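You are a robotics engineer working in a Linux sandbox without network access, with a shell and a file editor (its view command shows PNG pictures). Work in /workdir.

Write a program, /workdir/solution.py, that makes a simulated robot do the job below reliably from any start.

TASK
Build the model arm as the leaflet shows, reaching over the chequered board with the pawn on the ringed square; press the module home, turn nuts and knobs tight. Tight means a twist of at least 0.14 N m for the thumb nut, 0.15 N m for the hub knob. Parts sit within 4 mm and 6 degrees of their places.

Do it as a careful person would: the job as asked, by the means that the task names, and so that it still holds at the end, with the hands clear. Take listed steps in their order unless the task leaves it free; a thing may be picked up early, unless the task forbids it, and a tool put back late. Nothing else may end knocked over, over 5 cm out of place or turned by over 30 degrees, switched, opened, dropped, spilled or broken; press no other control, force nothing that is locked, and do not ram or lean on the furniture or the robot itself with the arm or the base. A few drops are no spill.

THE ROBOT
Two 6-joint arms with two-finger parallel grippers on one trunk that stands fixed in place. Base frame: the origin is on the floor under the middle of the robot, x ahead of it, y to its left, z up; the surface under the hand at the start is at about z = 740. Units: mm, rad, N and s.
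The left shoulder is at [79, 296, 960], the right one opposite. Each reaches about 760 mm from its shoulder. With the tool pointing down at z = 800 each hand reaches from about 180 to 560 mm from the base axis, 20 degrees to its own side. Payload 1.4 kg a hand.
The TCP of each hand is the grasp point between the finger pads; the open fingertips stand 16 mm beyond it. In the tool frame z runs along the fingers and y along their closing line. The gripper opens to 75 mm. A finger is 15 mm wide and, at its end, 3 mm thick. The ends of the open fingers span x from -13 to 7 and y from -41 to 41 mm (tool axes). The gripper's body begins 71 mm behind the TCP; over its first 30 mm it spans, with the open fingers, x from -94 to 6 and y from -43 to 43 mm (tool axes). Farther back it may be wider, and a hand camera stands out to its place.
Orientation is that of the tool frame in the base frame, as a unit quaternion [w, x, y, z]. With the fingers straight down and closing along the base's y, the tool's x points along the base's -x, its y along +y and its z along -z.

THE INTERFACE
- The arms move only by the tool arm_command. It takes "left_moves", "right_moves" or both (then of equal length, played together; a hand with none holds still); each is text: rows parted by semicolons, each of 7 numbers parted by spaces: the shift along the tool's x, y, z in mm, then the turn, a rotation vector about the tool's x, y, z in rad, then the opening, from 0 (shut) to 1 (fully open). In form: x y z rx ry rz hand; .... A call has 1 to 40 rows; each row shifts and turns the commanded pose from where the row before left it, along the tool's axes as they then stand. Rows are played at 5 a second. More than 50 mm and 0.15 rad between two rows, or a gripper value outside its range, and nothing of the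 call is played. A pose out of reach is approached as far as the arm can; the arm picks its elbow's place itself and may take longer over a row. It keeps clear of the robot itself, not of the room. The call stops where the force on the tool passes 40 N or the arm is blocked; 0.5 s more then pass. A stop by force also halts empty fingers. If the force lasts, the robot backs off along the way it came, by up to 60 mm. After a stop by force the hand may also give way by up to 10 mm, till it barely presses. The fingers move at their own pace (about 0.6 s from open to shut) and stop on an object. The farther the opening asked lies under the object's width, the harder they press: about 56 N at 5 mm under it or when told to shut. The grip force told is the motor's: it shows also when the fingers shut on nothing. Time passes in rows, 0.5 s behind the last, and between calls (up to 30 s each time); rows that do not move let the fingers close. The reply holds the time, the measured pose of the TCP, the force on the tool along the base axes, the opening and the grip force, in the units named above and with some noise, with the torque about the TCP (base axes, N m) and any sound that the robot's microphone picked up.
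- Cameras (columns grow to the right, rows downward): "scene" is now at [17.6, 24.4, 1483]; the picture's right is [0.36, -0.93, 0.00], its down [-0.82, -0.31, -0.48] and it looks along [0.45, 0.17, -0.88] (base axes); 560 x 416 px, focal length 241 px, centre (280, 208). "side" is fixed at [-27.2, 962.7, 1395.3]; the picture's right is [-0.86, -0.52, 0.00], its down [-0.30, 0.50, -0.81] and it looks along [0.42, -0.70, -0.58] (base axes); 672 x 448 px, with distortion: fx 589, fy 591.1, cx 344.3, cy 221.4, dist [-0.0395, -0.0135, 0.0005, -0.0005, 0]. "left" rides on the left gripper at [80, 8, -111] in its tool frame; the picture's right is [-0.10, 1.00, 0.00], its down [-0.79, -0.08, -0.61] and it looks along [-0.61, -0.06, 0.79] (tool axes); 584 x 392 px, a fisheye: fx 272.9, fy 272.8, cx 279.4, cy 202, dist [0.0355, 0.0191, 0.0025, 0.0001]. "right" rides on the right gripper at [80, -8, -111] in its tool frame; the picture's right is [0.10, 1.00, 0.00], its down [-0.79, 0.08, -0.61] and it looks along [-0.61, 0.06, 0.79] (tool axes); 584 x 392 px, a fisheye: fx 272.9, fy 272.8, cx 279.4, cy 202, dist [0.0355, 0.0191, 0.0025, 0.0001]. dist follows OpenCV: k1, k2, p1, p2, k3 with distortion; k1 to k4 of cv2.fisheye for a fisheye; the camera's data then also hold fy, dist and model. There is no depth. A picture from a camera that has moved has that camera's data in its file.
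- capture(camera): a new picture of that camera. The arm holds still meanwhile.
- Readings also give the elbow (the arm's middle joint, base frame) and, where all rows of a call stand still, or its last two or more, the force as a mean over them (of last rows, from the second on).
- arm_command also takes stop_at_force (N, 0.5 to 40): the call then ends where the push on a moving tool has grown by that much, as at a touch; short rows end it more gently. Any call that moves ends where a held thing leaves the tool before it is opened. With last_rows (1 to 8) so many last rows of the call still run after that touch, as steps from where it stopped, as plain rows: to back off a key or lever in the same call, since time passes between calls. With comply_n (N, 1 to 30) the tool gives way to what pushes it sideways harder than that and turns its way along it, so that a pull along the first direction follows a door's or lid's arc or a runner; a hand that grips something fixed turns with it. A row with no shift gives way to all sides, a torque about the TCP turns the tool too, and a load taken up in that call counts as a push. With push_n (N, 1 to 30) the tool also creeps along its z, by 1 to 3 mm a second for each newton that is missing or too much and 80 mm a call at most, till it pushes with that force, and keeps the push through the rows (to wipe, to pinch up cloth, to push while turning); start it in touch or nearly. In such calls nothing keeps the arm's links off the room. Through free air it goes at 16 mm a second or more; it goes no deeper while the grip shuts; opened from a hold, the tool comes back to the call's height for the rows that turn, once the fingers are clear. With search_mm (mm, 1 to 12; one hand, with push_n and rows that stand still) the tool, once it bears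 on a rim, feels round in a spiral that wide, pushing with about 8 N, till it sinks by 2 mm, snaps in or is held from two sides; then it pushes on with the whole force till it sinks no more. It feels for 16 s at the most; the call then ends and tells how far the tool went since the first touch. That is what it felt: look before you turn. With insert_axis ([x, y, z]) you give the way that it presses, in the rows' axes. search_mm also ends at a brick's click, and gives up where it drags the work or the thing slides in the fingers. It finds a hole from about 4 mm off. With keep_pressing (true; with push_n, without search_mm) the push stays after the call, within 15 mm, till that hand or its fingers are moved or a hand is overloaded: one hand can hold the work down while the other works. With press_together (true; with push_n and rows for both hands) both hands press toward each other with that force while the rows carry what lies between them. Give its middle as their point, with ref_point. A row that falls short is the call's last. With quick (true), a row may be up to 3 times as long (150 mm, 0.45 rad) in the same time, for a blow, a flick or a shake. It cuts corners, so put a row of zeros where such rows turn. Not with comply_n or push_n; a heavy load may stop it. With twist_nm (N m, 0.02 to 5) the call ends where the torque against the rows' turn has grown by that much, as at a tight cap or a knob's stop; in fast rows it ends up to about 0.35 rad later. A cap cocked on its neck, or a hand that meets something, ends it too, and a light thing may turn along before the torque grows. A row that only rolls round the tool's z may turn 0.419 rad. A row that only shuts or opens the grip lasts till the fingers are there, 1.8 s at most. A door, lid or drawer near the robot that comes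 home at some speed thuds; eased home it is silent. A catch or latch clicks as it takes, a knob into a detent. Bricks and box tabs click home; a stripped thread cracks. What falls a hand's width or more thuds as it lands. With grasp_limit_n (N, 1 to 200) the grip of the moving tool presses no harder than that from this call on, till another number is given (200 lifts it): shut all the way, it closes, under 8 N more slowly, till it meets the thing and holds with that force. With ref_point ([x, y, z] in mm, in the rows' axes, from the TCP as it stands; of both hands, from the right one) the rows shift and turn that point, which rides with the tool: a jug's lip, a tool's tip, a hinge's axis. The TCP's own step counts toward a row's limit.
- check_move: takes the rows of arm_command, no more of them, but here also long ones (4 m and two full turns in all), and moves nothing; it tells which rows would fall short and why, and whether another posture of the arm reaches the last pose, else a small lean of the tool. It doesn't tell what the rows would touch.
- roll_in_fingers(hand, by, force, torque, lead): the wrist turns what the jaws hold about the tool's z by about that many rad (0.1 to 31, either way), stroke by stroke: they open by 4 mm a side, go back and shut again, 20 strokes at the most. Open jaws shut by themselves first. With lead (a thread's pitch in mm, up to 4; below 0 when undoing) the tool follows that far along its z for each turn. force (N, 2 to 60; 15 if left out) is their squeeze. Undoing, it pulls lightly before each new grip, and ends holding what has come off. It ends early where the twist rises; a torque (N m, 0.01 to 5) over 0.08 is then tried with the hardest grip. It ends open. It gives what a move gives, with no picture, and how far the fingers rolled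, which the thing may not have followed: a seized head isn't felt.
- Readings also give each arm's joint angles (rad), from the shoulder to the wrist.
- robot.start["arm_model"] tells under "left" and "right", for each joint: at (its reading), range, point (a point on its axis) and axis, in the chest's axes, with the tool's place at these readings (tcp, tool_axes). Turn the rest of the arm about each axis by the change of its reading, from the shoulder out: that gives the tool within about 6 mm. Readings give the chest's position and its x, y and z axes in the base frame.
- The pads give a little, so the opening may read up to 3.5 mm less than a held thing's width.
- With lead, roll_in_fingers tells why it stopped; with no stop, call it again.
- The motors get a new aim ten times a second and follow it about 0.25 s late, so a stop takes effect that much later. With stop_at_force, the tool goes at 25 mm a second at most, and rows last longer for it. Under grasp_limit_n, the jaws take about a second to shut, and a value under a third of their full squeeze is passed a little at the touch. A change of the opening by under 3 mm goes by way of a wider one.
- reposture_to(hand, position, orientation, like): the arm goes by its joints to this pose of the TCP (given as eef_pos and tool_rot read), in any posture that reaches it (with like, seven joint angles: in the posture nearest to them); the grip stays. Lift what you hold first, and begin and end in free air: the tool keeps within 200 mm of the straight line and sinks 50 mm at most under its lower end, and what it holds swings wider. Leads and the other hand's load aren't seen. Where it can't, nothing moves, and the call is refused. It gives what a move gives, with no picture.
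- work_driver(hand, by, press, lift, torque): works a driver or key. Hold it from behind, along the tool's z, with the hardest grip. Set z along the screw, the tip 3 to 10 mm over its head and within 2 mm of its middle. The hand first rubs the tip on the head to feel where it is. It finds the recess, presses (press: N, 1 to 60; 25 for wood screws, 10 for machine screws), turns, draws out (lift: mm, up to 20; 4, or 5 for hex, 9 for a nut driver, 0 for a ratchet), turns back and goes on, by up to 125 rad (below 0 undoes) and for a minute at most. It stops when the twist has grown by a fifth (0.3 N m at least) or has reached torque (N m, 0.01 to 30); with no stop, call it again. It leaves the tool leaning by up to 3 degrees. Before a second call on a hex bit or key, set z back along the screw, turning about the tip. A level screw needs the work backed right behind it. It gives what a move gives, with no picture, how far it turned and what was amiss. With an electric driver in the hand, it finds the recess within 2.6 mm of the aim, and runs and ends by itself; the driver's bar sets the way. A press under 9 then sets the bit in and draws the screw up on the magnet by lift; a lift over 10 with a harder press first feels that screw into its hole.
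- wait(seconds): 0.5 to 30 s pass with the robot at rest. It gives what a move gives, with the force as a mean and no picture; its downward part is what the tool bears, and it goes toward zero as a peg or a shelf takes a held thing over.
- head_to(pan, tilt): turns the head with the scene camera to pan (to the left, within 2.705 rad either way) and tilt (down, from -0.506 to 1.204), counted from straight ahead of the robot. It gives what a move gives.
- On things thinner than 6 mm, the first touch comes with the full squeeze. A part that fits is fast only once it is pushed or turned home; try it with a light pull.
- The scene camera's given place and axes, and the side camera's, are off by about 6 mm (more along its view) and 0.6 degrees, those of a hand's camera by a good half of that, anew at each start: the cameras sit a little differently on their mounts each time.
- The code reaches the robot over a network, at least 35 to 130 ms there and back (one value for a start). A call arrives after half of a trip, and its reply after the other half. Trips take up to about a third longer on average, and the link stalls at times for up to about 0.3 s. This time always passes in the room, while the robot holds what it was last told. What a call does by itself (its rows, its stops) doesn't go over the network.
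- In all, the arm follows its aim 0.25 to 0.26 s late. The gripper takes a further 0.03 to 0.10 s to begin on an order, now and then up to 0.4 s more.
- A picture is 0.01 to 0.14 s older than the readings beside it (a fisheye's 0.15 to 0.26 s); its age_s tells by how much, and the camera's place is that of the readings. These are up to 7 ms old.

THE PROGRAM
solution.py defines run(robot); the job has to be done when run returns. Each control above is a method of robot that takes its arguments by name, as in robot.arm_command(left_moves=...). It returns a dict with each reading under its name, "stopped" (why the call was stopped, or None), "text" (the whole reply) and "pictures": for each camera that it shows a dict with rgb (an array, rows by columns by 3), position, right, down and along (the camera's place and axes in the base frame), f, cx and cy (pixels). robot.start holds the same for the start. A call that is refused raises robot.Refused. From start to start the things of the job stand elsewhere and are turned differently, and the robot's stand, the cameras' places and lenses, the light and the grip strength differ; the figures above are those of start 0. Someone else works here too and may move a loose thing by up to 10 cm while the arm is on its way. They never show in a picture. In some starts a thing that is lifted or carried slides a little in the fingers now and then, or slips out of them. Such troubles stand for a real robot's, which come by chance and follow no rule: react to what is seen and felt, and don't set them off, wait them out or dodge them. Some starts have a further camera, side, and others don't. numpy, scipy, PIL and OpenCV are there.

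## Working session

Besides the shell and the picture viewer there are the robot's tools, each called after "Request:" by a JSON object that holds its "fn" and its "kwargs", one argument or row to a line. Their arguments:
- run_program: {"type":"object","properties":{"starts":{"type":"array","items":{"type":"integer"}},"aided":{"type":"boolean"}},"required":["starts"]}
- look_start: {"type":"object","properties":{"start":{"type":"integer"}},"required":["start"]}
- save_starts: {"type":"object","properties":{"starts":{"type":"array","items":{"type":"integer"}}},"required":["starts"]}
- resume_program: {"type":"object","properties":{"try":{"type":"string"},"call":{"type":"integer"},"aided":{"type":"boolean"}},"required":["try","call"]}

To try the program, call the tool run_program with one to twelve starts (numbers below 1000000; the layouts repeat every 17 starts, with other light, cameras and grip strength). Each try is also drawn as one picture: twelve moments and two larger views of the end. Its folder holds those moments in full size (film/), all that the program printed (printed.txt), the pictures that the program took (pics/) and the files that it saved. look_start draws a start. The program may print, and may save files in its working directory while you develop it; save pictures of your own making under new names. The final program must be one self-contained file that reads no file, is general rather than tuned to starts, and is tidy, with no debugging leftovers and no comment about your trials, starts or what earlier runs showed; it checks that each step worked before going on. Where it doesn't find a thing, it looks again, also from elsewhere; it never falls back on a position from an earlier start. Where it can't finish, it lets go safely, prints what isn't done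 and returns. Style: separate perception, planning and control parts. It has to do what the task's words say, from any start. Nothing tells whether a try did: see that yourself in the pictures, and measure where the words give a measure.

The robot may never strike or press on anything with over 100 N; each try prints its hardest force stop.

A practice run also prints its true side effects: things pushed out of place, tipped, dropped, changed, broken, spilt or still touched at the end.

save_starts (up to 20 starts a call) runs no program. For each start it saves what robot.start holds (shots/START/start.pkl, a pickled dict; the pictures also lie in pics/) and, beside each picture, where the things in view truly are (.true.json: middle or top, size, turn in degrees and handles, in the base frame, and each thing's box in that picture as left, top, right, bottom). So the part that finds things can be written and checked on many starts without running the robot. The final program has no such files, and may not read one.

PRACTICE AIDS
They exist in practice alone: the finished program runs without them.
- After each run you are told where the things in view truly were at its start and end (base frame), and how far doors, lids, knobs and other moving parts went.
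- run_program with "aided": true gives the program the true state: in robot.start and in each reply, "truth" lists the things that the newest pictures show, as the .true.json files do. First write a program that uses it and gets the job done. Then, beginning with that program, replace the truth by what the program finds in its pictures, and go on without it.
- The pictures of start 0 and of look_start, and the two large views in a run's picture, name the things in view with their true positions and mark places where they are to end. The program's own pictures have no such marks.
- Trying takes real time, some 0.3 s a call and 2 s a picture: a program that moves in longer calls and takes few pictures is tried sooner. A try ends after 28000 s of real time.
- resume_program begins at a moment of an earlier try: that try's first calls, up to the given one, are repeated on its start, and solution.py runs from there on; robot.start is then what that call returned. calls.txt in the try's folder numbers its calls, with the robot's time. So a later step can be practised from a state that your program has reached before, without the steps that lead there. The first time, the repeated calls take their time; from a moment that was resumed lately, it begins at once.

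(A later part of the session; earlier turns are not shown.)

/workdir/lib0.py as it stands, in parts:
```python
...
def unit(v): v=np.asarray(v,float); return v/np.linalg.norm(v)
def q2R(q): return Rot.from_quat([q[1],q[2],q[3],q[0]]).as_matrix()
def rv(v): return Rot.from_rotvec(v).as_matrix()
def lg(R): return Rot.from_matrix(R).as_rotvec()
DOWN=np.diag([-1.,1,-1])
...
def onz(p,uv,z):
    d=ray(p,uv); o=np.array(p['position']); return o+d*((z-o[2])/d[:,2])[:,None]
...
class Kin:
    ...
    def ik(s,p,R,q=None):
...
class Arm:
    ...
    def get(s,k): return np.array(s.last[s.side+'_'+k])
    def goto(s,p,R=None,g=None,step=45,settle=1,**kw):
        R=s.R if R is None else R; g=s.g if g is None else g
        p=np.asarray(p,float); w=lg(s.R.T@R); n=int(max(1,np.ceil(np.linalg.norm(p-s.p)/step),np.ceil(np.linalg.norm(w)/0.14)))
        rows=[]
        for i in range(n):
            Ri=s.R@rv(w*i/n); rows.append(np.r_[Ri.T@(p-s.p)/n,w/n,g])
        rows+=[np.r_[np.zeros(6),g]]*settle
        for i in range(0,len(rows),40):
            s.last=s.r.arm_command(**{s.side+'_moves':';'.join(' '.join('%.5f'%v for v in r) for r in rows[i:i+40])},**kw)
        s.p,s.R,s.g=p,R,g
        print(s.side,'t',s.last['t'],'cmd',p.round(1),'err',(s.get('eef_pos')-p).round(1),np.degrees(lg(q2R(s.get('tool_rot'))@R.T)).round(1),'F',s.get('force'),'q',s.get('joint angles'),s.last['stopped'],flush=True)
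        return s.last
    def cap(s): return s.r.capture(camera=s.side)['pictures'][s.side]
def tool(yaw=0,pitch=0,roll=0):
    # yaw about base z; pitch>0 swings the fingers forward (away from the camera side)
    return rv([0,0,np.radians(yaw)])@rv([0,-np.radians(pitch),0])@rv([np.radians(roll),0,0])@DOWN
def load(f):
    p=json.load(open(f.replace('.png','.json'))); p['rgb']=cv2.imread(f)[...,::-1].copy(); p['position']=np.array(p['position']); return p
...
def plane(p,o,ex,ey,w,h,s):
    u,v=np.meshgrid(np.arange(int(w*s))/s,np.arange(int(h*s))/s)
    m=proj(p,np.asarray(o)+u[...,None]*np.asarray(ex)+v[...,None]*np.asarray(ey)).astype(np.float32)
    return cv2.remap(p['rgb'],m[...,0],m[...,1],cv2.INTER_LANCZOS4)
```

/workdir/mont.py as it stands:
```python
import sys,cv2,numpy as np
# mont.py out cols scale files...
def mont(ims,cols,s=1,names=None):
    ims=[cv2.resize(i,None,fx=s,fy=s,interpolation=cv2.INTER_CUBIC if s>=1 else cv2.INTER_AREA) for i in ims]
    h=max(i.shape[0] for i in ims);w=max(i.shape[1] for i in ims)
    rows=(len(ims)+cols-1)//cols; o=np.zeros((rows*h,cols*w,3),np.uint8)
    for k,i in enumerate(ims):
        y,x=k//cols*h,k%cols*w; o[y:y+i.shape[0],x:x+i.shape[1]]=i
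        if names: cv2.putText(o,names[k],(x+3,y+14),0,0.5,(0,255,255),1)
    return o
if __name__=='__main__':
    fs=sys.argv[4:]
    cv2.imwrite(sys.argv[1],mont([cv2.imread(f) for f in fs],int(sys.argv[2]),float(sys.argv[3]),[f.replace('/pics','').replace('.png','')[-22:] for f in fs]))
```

View /workdir/v/a.png

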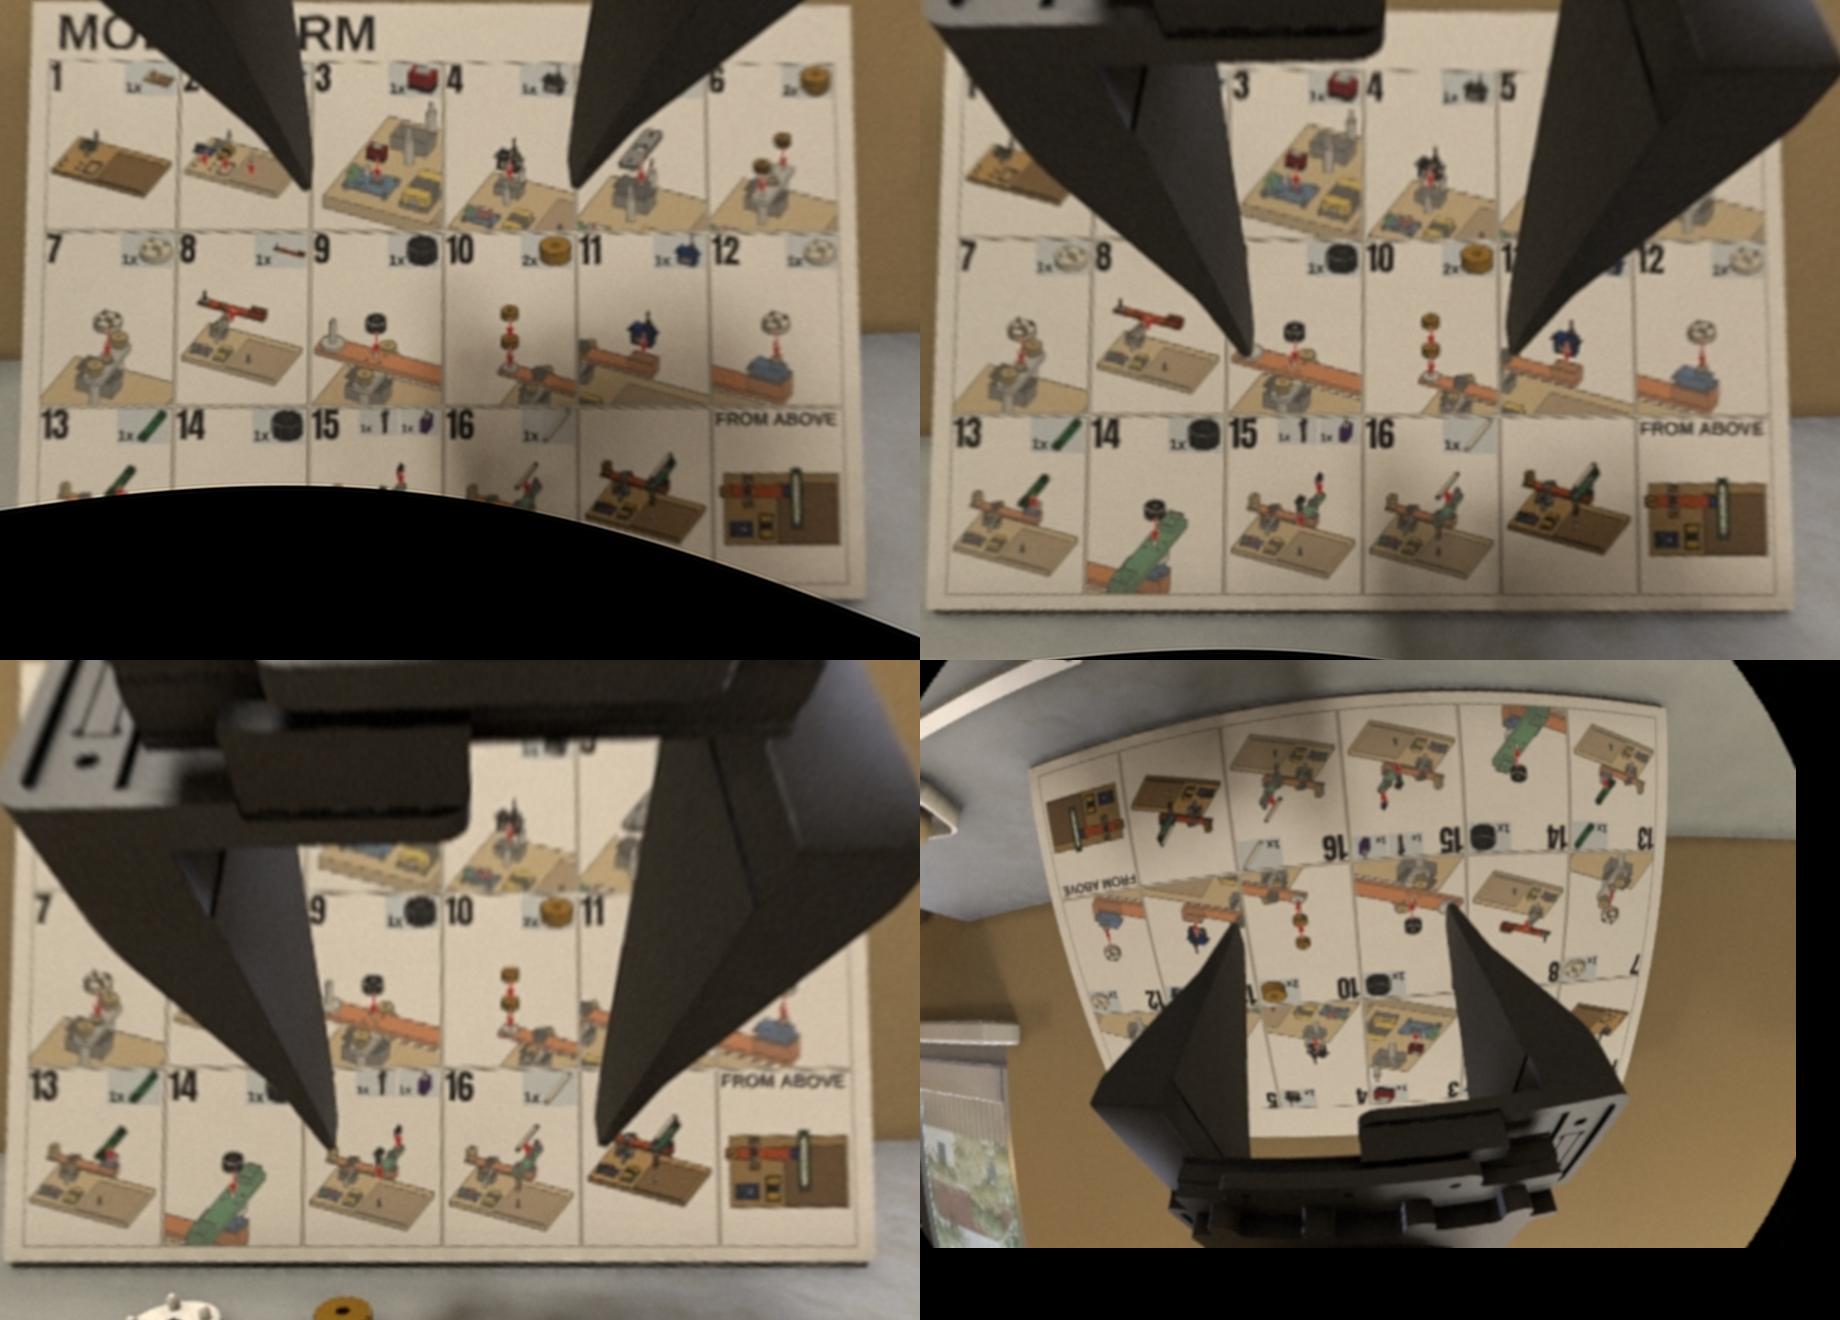

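```bash
cd /workdir; python3 - <<'E'
s=open('lib0.py').read()
s=s.replace("s.g=1.0\n","s.g=1.0\n        s.kin=Kin(robot.start['arm_model'][side],np.array(robot.start['chest position'])); s.logf=open('log.txt','a'); s.shots=[]\n")
s=s.replace("s.last['stopped'],flush=True)","s.last['stopped'],[l for l in s.last['text'].split('\\n') if not l.startswith(('left_','right_','chest','head','t:','left joints','right joints'))],flush=True,file=s.logf)\n        if np.linalg.norm(s.get('eef_pos')-p)>20: s.p,s.R=s.get('eef_pos'),q2R(s.get('tool_rot'))")
s=s.replace("    def cap(s): return s.r.capture(camera=s.side)['pictures'][s.side]\n","""    def cap(s,tag=''):
        p=s.r.capture(camera=s.side)['pictures'][s.side]; p['tag']=tag; p['side']=s.side; p['read']={k:v for k,v in s.last.items() if k not in('pictures','text')}
        pickle.dump(p,open('shots.pkl','ab')); return p
    def q(s): return s.get('joint angles')[[0,1,3,4,5,6]]
    def ok(s,p,R):
        q,e=s.kin.ik(np.asarray(p,float),R,s.q()); return e<1 and (q>s.kin.rng[:,0]+0.05).all() and (q<s.kin.rng[:,1]-0.05).all() and q[2]>0.45
""")
s+='''
def shots(f):
    o=[];h=open(f,'rb')
    while True:
        try:o.append(pickle.load(h))
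        except EOFError: return o
'''
open('lib0.py','w').write(s)
from lib0 import *
d=pickle.load(open('shots/0/start.pkl','rb')); P=d['pictures']
print(onz(P['side'],[(268,195),(245,262),(404,291),(314,439),(497,147)],748).round())
E
cat > solution.py <<'E'
import sys,os; sys.path.insert(0,'/workdir')
from lib0 import *
def run(robot):
    n=int(os.getcwd().split('start')[-1])//17
    pickle.dump(robot.start,open('start.pkl','wb'))
    print(n,time.time())
    L=Arm(robot,'left');R=Arm(robot,'right')
    T={}
    for t in robot.start['truth']: T.setdefault(t['name'],t)
    c=np.array(T['chequered baseboard']['centre']); c[2]=755
    off=np.r_[c[:2]-[446,176],0]
    home={'left':[250,450,950],'right':[250,-400,950]}
    R.goto(home['right'],DOWN); L.goto(home['left'],DOWN)
    rng=np.random.default_rng(n)
    if n==0:
        parts={k:np.r_[t['centre'][:2],t['foot_top_z'][1]] for k,t in T.items() if 'base' not in k}
        parts.update(nut=np.array([533,422,752.]),module=np.array([262,318,756.]),knob=np.array([268,-240,755.]),pocket=np.array([487,283,814.]),pins=np.array([392,270,770.]))
        for A in (L,R):
            for k,p in sorted(parts.items(),key=lambda a:-abs(a[1][1])):
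                if (p[1]>50)!=(A is L): continue
                az=np.degrees(np.arctan2(p[1]-(300 if A is L else -300),p[0]-60))
                first=True
                for yaw,pitch in ((-100,0),(-35,0),(0,35),(35,0),(100,0)):
                    for lean in (0,10,20,30):
                        Rt=rv(np.radians(lean)*np.array([np.sin(np.radians(az)),-np.cos(np.radians(az)),0]))@tool(az+yaw,pitch)
                        q=p+[0,0,38]-Rt[:,0]*[1,1,0]*40
                        q[2]=max(q[2],800)
                        for k2,p2 in parts.items():
                            if np.linalg.norm(p2[:2]-p[:2])<125: q[2]=max(q[2],p2[2]+35)
                        if A.ok(q,Rt): break
                    else: continue
                    if first: A.goto(np.r_[A.p[:2],885]); A.goto(np.r_[q[:2],885],Rt); first=False
                    A.goto(q,Rt,settle=3); A.cap(k)
            A.goto(np.r_[A.p[:2],885]);A.goto(home[A.side],DOWN)
    if n==1:
        for A in (L,R):
            k=0
            while k<26:
                Rt=tool(rng.uniform(-110,110)+(-20 if A is L else 45),rng.uniform(-20,30),rng.uniform(-20,20))
                q=c+np.r_[rng.uniform(-150,100),rng.uniform(-150,150),rng.uniform(145,220)]
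                cam=q+Rt@[80,0,-111]; d=Rt.T@unit(c-cam)
                if not A.ok(q,Rt) or d@unit([-.3,0,.95])<0.9 or np.linalg.norm(lg(Rt.T@A.R))>1.5: continue
                A.goto(q,Rt,settle=3); A.cap('board'); k+=1
            A.goto(home[A.side],DOWN)
    if n==2:
        p=np.array([450,330,880.]); L.goto(p,DOWN)
        for i in range(3): L.goto(p,settle=4)
        for ax in range(3):
            for d in (1,1,1,1,1,1,-1,-1,-1,-1,-1,-1,-1,-1):
                p=p+np.eye(3)[ax]*d; L.goto(p,settle=0)
            L.goto(p,settle=10)
        a=np.array([688.6,357,740])+off;b=np.array([663,-64,740])+off;up=unit([132,-8,267]);ex=unit(b-a);nn=np.cross(ex,up); nn*=np.sign(nn[2])
        for A,us in ((L,[110,175,240]),(R,[240,305,370])):
            A.goto([450,A.p[1]*0.6,950],tool(0,45))
            for v in (215,135,50):
                for u in us:
                    done=False
                    for dist in (178,190,205,220,240):
                        for yaw in ((0,-15,-30) if A is L else (0,15,30)):
                            Rt=tool(yaw,48); q=a+ex*u+up*v+nn*dist-Rt@np.array([80,0,-111])
                            if not done and A.ok(q,Rt) and (A is L or q[2]>860): A.goto(q,Rt); A.cap('leaflet %d %d'%(u,v)); done=True
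            A.goto([450,A.p[1],960],tool(0,45));A.goto(home[A.side],DOWN)
        # the left hand as the right camera sees it
        R.goto([380,-60,960],tool(90,70))
        for yaw,g in ((-100,1),(-45,1),(0,1),(0,0),(45,0),(-90,0),(-90,0.3)):
            L.goto([380,60,900],tool(yaw),g=g,settle=4); R.last=L.last; R.cap('hand'); L.cap('own')
    print(time.time())
E
```

```text
[[ 616.  192.  748.]
 [ 522.  381.  748.]
 [ 255.  306.  748.]
 [ 230.  608.  748.]
 [ 288. -240.  748.]]
```

```bash
cd /workdir; sed -i 's/\[533,422,752.\]/[522,381,752.]/; s/\[262,318,756.\]/[255,306,756.]/; s/\[268,-240,755.\]/[288,-240,755.]/' solution.py
```

```text
(no output)
```

Request:
{"fn": "run_program", "kwargs": {
  "starts": [0,17,34],
  "aided": true
}}

```text
start 0: the program ran to its end; ended at 291 s after 192 calls; force stops 0; side effects: none; picture: runs/005_start0/film.png
truly, at the start (base frame, mm): chequered baseboard middle [446.0, 176.0, 777.0], turned -88.0 degrees; model pawn middle [247.0, -23.0, 752.0], turned -9.0 degrees; driver board middle [285.0, 490.0, 748.0], turned 112.0 degrees; battery pack middle [390.0, -46.0, 749.0], turned -125.0 degrees; shoulder servo middle [595.0, 500.0, 776.0], turned -128.0 degrees; clamp bar middle [378.0, 456.0, 743.0], turned 53.0 degrees; servo horn middle [622.0, 263.0, 748.0], turned 150.0 degrees; upper arm middle [483.0, 598.0, 763.0], turned -13.0 degrees; counterweight middle [250.0, 63.0, 747.0], turned 172.0 degrees; counterweight middle [296.0, 129.0, 747.0], turned -37.0 degrees; elbow servo middle [292.0, -88.0, 776.0], turned 173.0 degrees; servo horn middle [300.0, -146.0, 748.0], turned 38.0 degrees; forearm middle [417.0, -232.0, 749.0], turned 167.0 degrees; finger servo middle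 [314.0, -6.0, 758.0], turned -140.0 degrees; model gripper middle [484.0, -74.0, 799.0], turned -84.0 degrees; push rod middle [595.0, -26.0, 743.0], turned -93.0 degrees
truly, at the end (base frame, mm): chequered baseboard middle [446.0, 176.0, 777.0], turned -88.0 degrees; model pawn middle [247.0, -23.0, 752.0], turned -9.0 degrees; driver board middle [285.0, 490.0, 748.0], turned 112.0 degrees; battery pack middle [390.0, -46.0, 749.0], turned -125.0 degrees; shoulder servo middle [595.0, 500.0, 776.0], turned -128.0 degrees; clamp bar middle [378.0, 456.0, 743.0], turned 53.0 degrees; servo horn middle [622.0, 263.0, 748.0], turned 150.0 degrees; upper arm middle [483.0, 598.0, 763.0], turned -13.0 degrees; counterweight middle [250.0, 63.0, 747.0], turned 172.0 degrees; counterweight middle [296.0, 129.0, 747.0], turned -37.0 degrees; elbow servo middle [292.0, -88.0, 776.0], turned 173.0 degrees; servo horn middle [300.0, -146.0, 748.0], turned 38.0 degrees; forearm middle [417.0, -232.0, 749.0], turned 167.0 degrees; finger servo middle [314.0, -6.0, 758.0], turned -140.0 degrees; model gripper middle [484.0, -74.0, 799.0], turned -84.0 degrees; push rod middle [595.0, -26.0, 743.0], turned -93.0 degrees
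0 1797979465.5340455
1797980066.262202

start 17: the program ran to its end; ended at 153 s after 108 calls; force stops 0; side effects: none; picture: runs/005_start17/film.png
truly, at the start (base frame, mm): chequered baseboard middle [446.0, 176.0, 777.0], turned -88.0 degrees; model pawn middle [247.0, -23.0, 752.0], turned -9.0 degrees; driver board middle [285.0, 490.0, 748.0], turned 112.0 degrees; battery pack middle [390.0, -46.0, 749.0], turned -125.0 degrees; shoulder servo middle [595.0, 500.0, 776.0], turned -128.0 degrees; clamp bar middle [378.0, 456.0, 743.0], turned 53.0 degrees; servo horn middle [622.0, 263.0, 748.0], turned 150.0 degrees; upper arm middle [483.0, 598.0, 763.0], turned -13.0 degrees; counterweight middle [250.0, 63.0, 747.0], turned 172.0 degrees; counterweight middle [296.0, 129.0, 747.0], turned -37.0 degrees; elbow servo middle [292.0, -88.0, 776.0], turned 173.0 degrees; servo horn middle [300.0, -146.0, 748.0], turned 38.0 degrees; forearm middle [417.0, -232.0, 749.0], turned 167.0 degrees; finger servo middle [314.0, -6.0, 758.0], turned -140.0 degrees; model gripper middle [484.0, -74.0, 799.0], turned -84.0 degrees; push rod middle [595.0, -26.0, 743.0], turned -93.0 degrees
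truly, at the end (base frame, mm): chequered baseboard middle [446.0, 176.0, 777.0], turned -88.0 degrees; model pawn middle [247.0, -23.0, 752.0], turned -9.0 degrees; driver board middle [285.0, 490.0, 748.0], turned 112.0 degrees; battery pack middle [390.0, -46.0, 749.0], turned -125.0 degrees; shoulder servo middle [595.0, 500.0, 776.0], turned -128.0 degrees; clamp bar middle [378.0, 456.0, 743.0], turned 53.0 degrees; servo horn middle [622.0, 263.0, 748.0], turned 150.0 degrees; upper arm middle [483.0, 598.0, 763.0], turned -13.0 degrees; counterweight middle [250.0, 63.0, 747.0], turned 172.0 degrees; counterweight middle [296.0, 129.0, 747.0], turned -37.0 degrees; elbow servo middle [292.0, -88.0, 776.0], turned 173.0 degrees; servo horn middle [300.0, -146.0, 748.0], turned 38.0 degrees; forearm middle [417.0, -232.0, 749.0], turned 167.0 degrees; finger servo middle [314.0, -6.0, 758.0], turned -140.0 degrees; model gripper middle [484.0, -74.0, 799.0], turned -84.0 degrees; push rod middle [595.0, -26.0, 743.0], turned -93.0 degrees
1 1797979465.503235
1797979832.7787917

start 34: the program ran to its end; ended at 114 s after 93 calls; force stops 0; side effects: none; picture: runs/005_start34/film.png
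truly, at the start (base frame, mm): chequered baseboard middle [446.0, 176.0, 777.0], turned -88.0 degrees; model pawn middle [247.0, -23.0, 752.0], turned -9.0 degrees; driver board middle [285.0, 490.0, 748.0], turned 112.0 degrees; battery pack middle [390.0, -46.0, 749.0], turned -125.0 degrees; shoulder servo middle [595.0, 500.0, 776.0], turned -128.0 degrees; clamp bar middle [378.0, 456.0, 743.0], turned 53.0 degrees; servo horn middle [622.0, 263.0, 748.0], turned 150.0 degrees; upper arm middle [483.0, 598.0, 763.0], turned -13.0 degrees; counterweight middle [250.0, 63.0, 747.0], turned 172.0 degrees; counterweight middle [296.0, 129.0, 747.0], turned -37.0 degrees; elbow servo middle [292.0, -88.0, 776.0], turned 173.0 degrees; servo horn middle [300.0, -146.0, 748.0], turned 38.0 degrees; forearm middle [417.0, -232.0, 749.0], turned 167.0 degrees; finger servo middle [314.0, -6.0, 758.0], turned -140.0 degrees; model gripper middle [484.0, -74.0, 799.0], turned -84.0 degrees; push rod middle [595.0, -26.0, 743.0], turned -93.0 degrees
truly, at the end (base frame, mm): chequered baseboard middle [446.0, 176.0, 777.0], turned -88.0 degrees; model pawn middle [247.0, -23.0, 752.0], turned -9.0 degrees; driver board middle [285.0, 490.0, 748.0], turned 112.0 degrees; battery pack middle [390.0, -46.0, 749.0], turned -125.0 degrees; shoulder servo middle [595.0, 500.0, 776.0], turned -128.0 degrees; clamp bar middle [378.0, 456.0, 743.0], turned 53.0 degrees; servo horn middle [622.0, 263.0, 748.0], turned 150.0 degrees; upper arm middle [483.0, 598.0, 763.0], turned -13.0 degrees; counterweight middle [250.0, 63.0, 747.0], turned 172.0 degrees; counterweight middle [296.0, 129.0, 747.0], turned -37.0 degrees; elbow servo middle [292.0, -88.0, 776.0], turned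 173.0 degrees; servo horn middle [300.0, -146.0, 748.0], turned 38.0 degrees; forearm middle [417.0, -232.0, 749.0], turned 167.0 degrees; finger servo middle [314.0, -6.0, 758.0], turned -140.0 degrees; model gripper middle [484.0, -74.0, 799.0], turned -84.0 degrees; push rod middle [595.0, -26.0, 743.0], turned -93.0 degrees
2 1797979467.150237
1797979681.8141742
```

```bash
cd /workdir; ls runs
```

```text
002_start1
003_start0
004_start0
005_start0
005_start17
005_start34
```

```bash
cd /workdir; sed -n '3,52p' runs/005_start34/log.txt | sed 's/ q \[.*//; s/left t//; s/  */ /g'; python3 - <<'E'
from lib0 import *
from mont import mont
S=shots('runs/005_start34/shots.pkl')
print([(i,p['tag']) for i,p in enumerate(S)])
a=np.array([688.6,357,740]);b=np.array([663,-64,740]);up=unit([132,-8,267]);ex=unit(b-a)
ims=[]
for p in S:
    if p['tag'].startswith('leaf'):
        u,v=map(int,p['tag'].split()[1:])
        ims.append(plane(p,a+up*(v+60)+ex*(u-80),ex,-up,170,120,2.2)[...,::-1])
cv2.imwrite('v/a.png',mont(ims,4,1,[str(i) for i in range(len(ims))]))
H=[p['rgb'][::-1,::-1,::-1] for p in S if p['tag'] in('hand',)]+[p['rgb'][...,::-1] for p in S if p['tag'] in('own',)][-2:]
cv2.imwrite('v/b.png',(255*(mont(H,3)/255)**0.6).astype(np.uint8))
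E
```

```text
 6.7 cmd [450. 330. 880.] err [1.2 2.7 1.3] [ 0.1 -0.5 0. ] F [-2.3 0.1 -0.6]
 8.3 cmd [450. 330. 880.] err [1.3 2.8 1.3] [ 0.1 -0.5 0. ] F [-2.3 0.3 0.2]
 10.0 cmd [450. 330. 880.] err [1.3 2.7 1.3] [ 0.1 -0.5 0. ] F [-2. -0.7 -0.1]
 11.7 cmd [450. 330. 880.] err [1.4 2.7 1.4] [ 0.1 -0.5 0. ] F [-1.9 0. -1.1]
 12.5 cmd [451. 330. 880.] err [1.1 2.5 1.6] [ 0.1 -0.3 0. ] F [-2.1 0. -0.8]
 13.3 cmd [452. 330. 880.] err [1.2 2.5 0.8] [ 0.1 -0.3 0. ] F [-4.2 0.6 -1. ]
 14.2 cmd [453. 330. 880.] err [0.3 2.5 1.6] [ 0.1 -0.3 0. ] F [-1.1 0.2 -0.1]
 15.0 cmd [454. 330. 880.] err [0.8 1.9 1.5] [ 0.1 -0.2 0. ] F [-1.9 0.1 0.2]
 15.8 cmd [455. 330. 880.] err [0.2 1.8 1.7] [ 0.1 -0.3 0. ] F [-3.1 -0.4 -0.9]
 16.7 cmd [456. 330. 880.] err [1.4 2. 1.9] [ 0.1 -0.5 0.1] F [ 2.1 -0.5 0.4]
 17.5 cmd [455. 330. 880.] err [1.5 2. 1. ] [ 0.1 -0.2 0.1] F [-0.7 -0.6 0.5]
 18.3 cmd [454. 330. 880.] err [ 0.7 0.8 -0.2] [0.1 0.1 0. ] F [ 0.4 0.8 -0.3]
 19.2 cmd [453. 330. 880.] err [-0.1 0.9 -1.9] [0.1 0.5 0. ] F [ 1.3 -0.3 -0.2]
 20.0 cmd [452. 330. 880.] err [-0.4 0.6 -2.2] [0.1 0.6 0. ] F [ 1.3 1.1 -0.1]
 20.9 cmd [451. 330. 880.] err [-0.3 0.9 -2.6] [0. 0.7 0.1] F [ 2.5 0.2 -0.2]
 21.7 cmd [450. 330. 880.] err [-0.9 0.5 -2.6] [0. 0.7 0.1] F [3.7 1. 0.2]
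 22.6 cmd [449. 330. 880.] err [-0.1 0.6 -2.7] [0. 0.8 0.1] F [2.1 1.3 0.4]
 23.4 cmd [448. 330. 880.] err [-0.8 1.5 -2.4] [0. 0.7 0.2] F [2.8 0.1 2.2]
 26.2 cmd [448. 330. 880.] err [-0.7 0.5 -2.2] [0. 0.7 0.1] F [2. 0. 0.2]
 27.1 cmd [448. 331. 880.] err [-1. 0.2 -2.2] [0. 0.7 0.1] F [2.2 0.8 0.4]
 27.9 cmd [448. 332. 880.] err [-1.6 0.3 -2.5] [0. 0.9 0.2] F [-3.2 -0.1 -0.2]
 28.7 cmd [448. 333. 880.] err [-1.1 -0.7 -2.5] [0. 0.7 0.1] F [ 0.2 -0.4 0.4]
 29.6 cmd [448. 334. 880.] err [-1.2 -1. -2.4] [0. 0.8 0.1] F [-0.9 -0.4 -1.2]
 30.4 cmd [448. 335. 880.] err [-1.3 -2.1 -2.3] [0. 0.7 0.1] F [-0.3 -0.2 -0.8]
 31.2 cmd [448. 336. 880.] err [-1.7 -1.4 -2.3] [0. 0.8 0.1] F [-2.5 -0.6 -0.8]
 32.1 cmd [448. 335. 880.] err [-1.1 -1.1 -2.2] [0. 0.7 0. ] F [2. 0.3 0.3]
 32.9 cmd [448. 334. 880.] err [-1.2 -0.4 -2.3] [0. 0.7 0. ] F [ 0.7 -0.9 1. ]
 33.8 cmd [448. 333. 880.] err [-1.2 0.6 -2.2] [0. 0.7 0. ] F [2. 0.3 0.5]
 34.6 cmd [448. 332. 880.] err [-1.6 0.9 -2.3] [0. 0.7 0. ] F [-0.7 -0.4 -0.4]
 35.4 cmd [448. 331. 880.] err [-1. 1.2 -2.2] [ 0. 0.7 -0.1] F [ 0.2 0.1 -0.4]
 36.3 cmd [448. 330. 880.] err [-1.5 1.1 -2.2] [0. 0.7 0. ] F [ 2.1 0.7 -0.5]
 37.1 cmd [448. 329. 880.] err [-1.5 2.1 -2.2] [0. 0.7 0. ] F [ 1.2 -0.2 -0.3]
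 38.0 cmd [448. 328. 880.] err [-1.6 1.2 -2.6] [0. 0.7 0.1] F [ 0.8 -0.1 -0.3]
 40.8 cmd [448. 328. 880.] err [-1.5 1.1 -2.5] [0. 0.7 0. ] F [ 0.2 -0.6 0.2]
 41.6 cmd [448. 328. 881.] err [-1.4 0.8 -2.9] [0. 0.7 0.1] F [6.6 0.7 0. ]
 42.5 cmd [448. 328. 882.] err [-1.6 1.1 -4.2] [0. 0.8 0.1] F [ 0.1 -0.1 -0.4]
 43.3 cmd [448. 328. 883.] err [-1.5 1.1 -4.7] [0. 0.7 0.1] F [-0.5 -0.3 -1.2]
 44.1 cmd [448. 328. 884.] err [-1.4 1.2 -5. ] [0. 0.6 0.1] F [ 1.5 0.3 -1.5]
 45.0 cmd [448. 328. 885.] err [-1.8 0.9 -4.6] [0. 0.7 0.1] F [-1.6 0.3 -1. ]
 45.8 cmd [448. 328. 886.] err [-0.8 1.2 -3.9] [0. 0.5 0.1] F [ 0.1 0.3 -0.6]
 46.7 cmd [448. 328. 885.] err [-0.3 1. -3.2] [0.1 0.5 0. ] F [0.5 0.7 0.9]
 47.5 cmd [448. 328. 884.] err [-0.5 1.1 -1.9] [0. 0.5 0.1] F [0.9 0.3 0. ]
 48.4 cmd [448. 328. 883.] err [-0.3 1.1 -1.1] [0. 0.3 0.1] F [1.2 1.2 0.2]
 49.2 cmd [448. 328. 882.] err [ 0.1 2.1 -0.4] [0.1 0.3 0.2] F [ 2.6 -0.9 0.6]
 50.0 cmd [448. 328. 881.] err [0.2 1.5 0.5] [0.1 0.3 0.1] F [1.9 0. 1.1]
 50.9 cmd [448. 328. 880.] err [-0.3 1.2 0.5] [0.1 0.3 0.1] F [1.7 0. 0. ]
 51.7 cmd [448. 328. 879.] err [-0.2 0.8 0.9] [0.1 0.3 0.1] F [0.5 1. 0.1]
 52.5 cmd [448. 328. 878.] err [-0.5 0.6 1. ] [0.1 0.3 0.1] F [2.1 0.6 0.6]
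 55.4 cmd [448. 328. 878.] err [-0.8 0.8 1. ] [0. 0.3 0.1] F [1. 0.9 0.3]
 57.5 cmd [450. 196.8 950. ] err [-0.9 -0.1 -2.6] [ 0.4 0.4 -0.3] F [ 1.3 -1.2 0.6]
[(0, 'leaflet 110 135'), (1, 'leaflet 175 135'), (2, 'leaflet 240 135'), (3, 'leaflet 110 50'), (4, 'leaflet 175 50'), (5, 'leaflet 240 50'), (6, 'leaflet 370 50'), (7, 'hand'), (8, 'own'), (9, 'hand'), (10, 'own'), (11, 'hand'), (12, 'own'), (13, 'hand'), (14, 'own'), (15, 'hand'), (16, 'own'), (17, 'hand'), (18, 'own'), (19, 'hand'), (20, 'own')]
```

View /workdir/v/a.png

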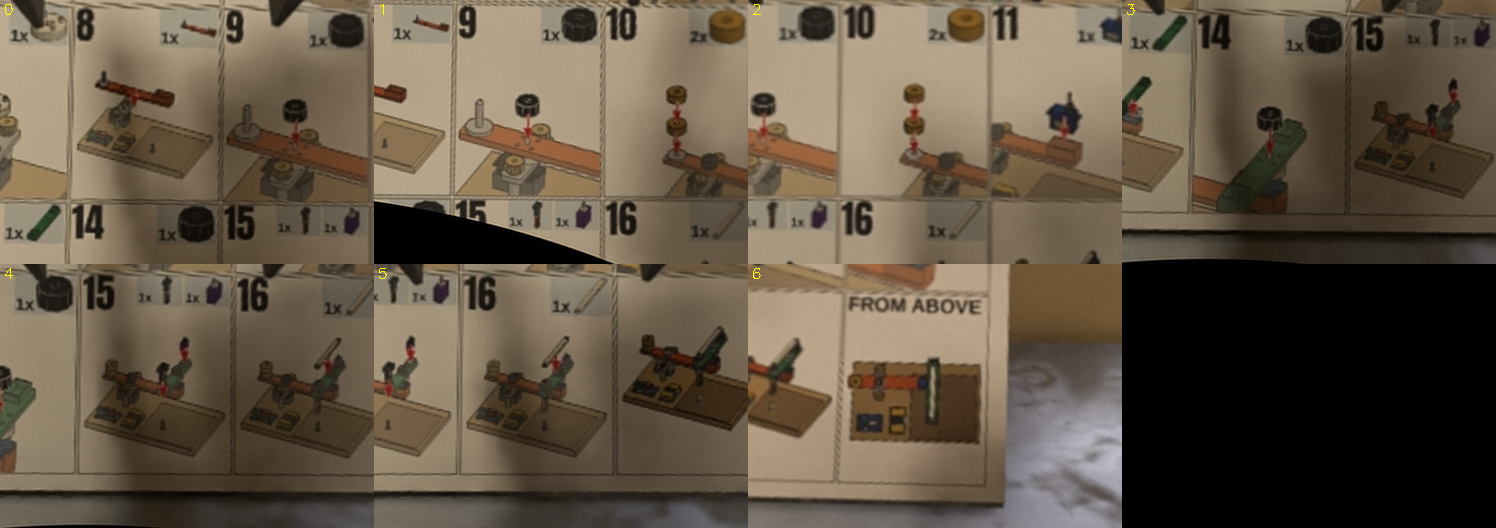

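View /workdir/v/b.png

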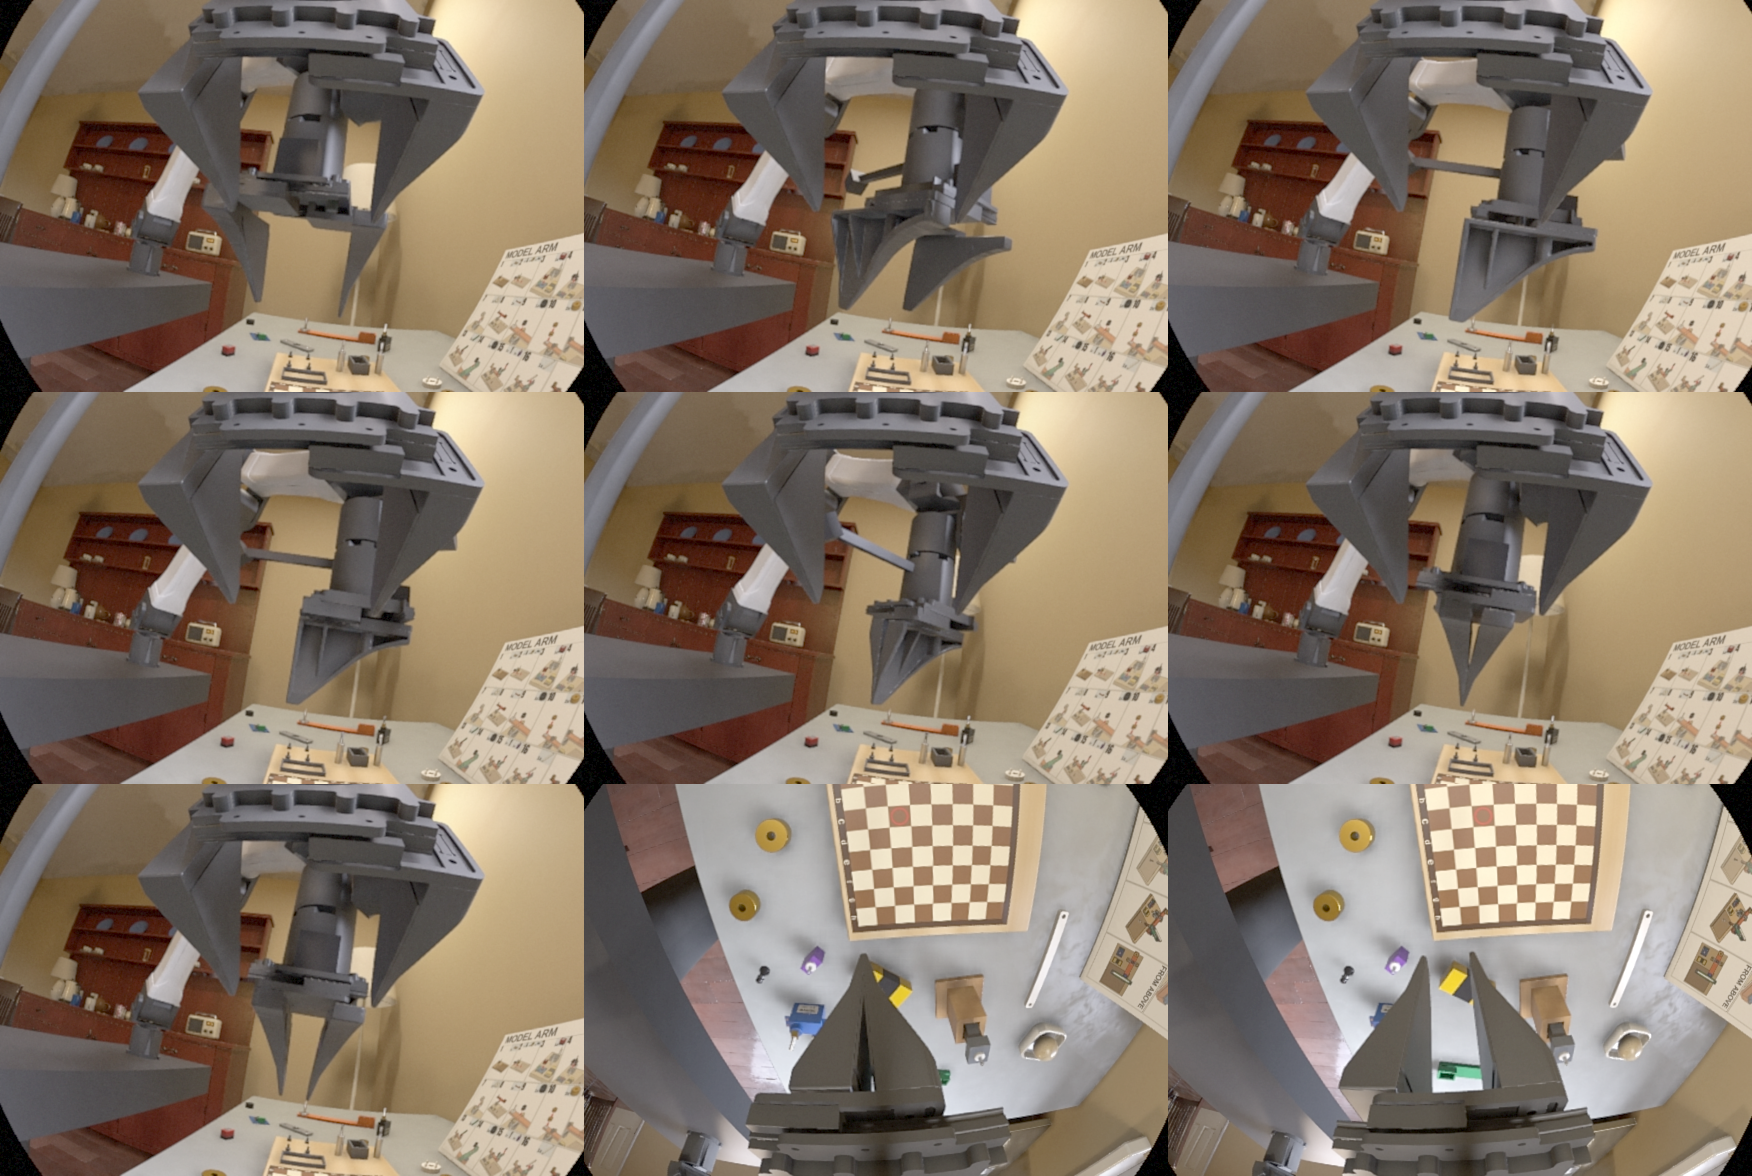

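```bash
cd /workdir; cat >> lib0.py <<'E'
def view(p,c,size,n=360):
    d=unit(np.asarray(c)-p['position']); ex=np.cross(d,[0,0,1.]); ex=unit(ex); ey=np.cross(d,ex)
    return plane(p,np.asarray(c)-(ex+ey)*size/2,ex,ey,size,size,n/size)[...,::-1]
E
python3 - <<'E'
from lib0 import *
from mont import mont
S=shots('runs/005_start0/shots.pkl'); st=pickle.load(open('runs/005_start0/start.pkl','rb'))
T={}
for t in st['truth']: T.setdefault(t['name'],(np.array(t['centre']),max(t['size'])*1.1+25))
T.update(nut=([522,381,746.],50),module=([255,306,748.],55),knob=([288,-240,748.],55),pocket=([487,283,780.],130),pins=([392,270,760.],150))
tags=list(dict.fromkeys(p['tag'] for p in S));print(tags)
for j in range(0,len(tags),5):
    ims=[]
    for k in tags[j:j+5]:
        r=[view(p,*T[k],340) for p in S if p['tag']==k]; ims+=r+[r[0]*0]*(5-len(r))
    cv2.imwrite('v/p%d.png'%(j//5),(255*(mont(ims,5)/255)**0.7).astype(np.uint8))
E
```

```text
['upper arm', 'shoulder servo', 'driver board', 'clamp bar', 'nut', 'module', 'pocket', 'pins', 'servo horn', 'counterweight', 'knob', 'forearm', 'elbow servo', 'model gripper', 'battery pack', 'push rod', 'model pawn', 'finger servo']
```

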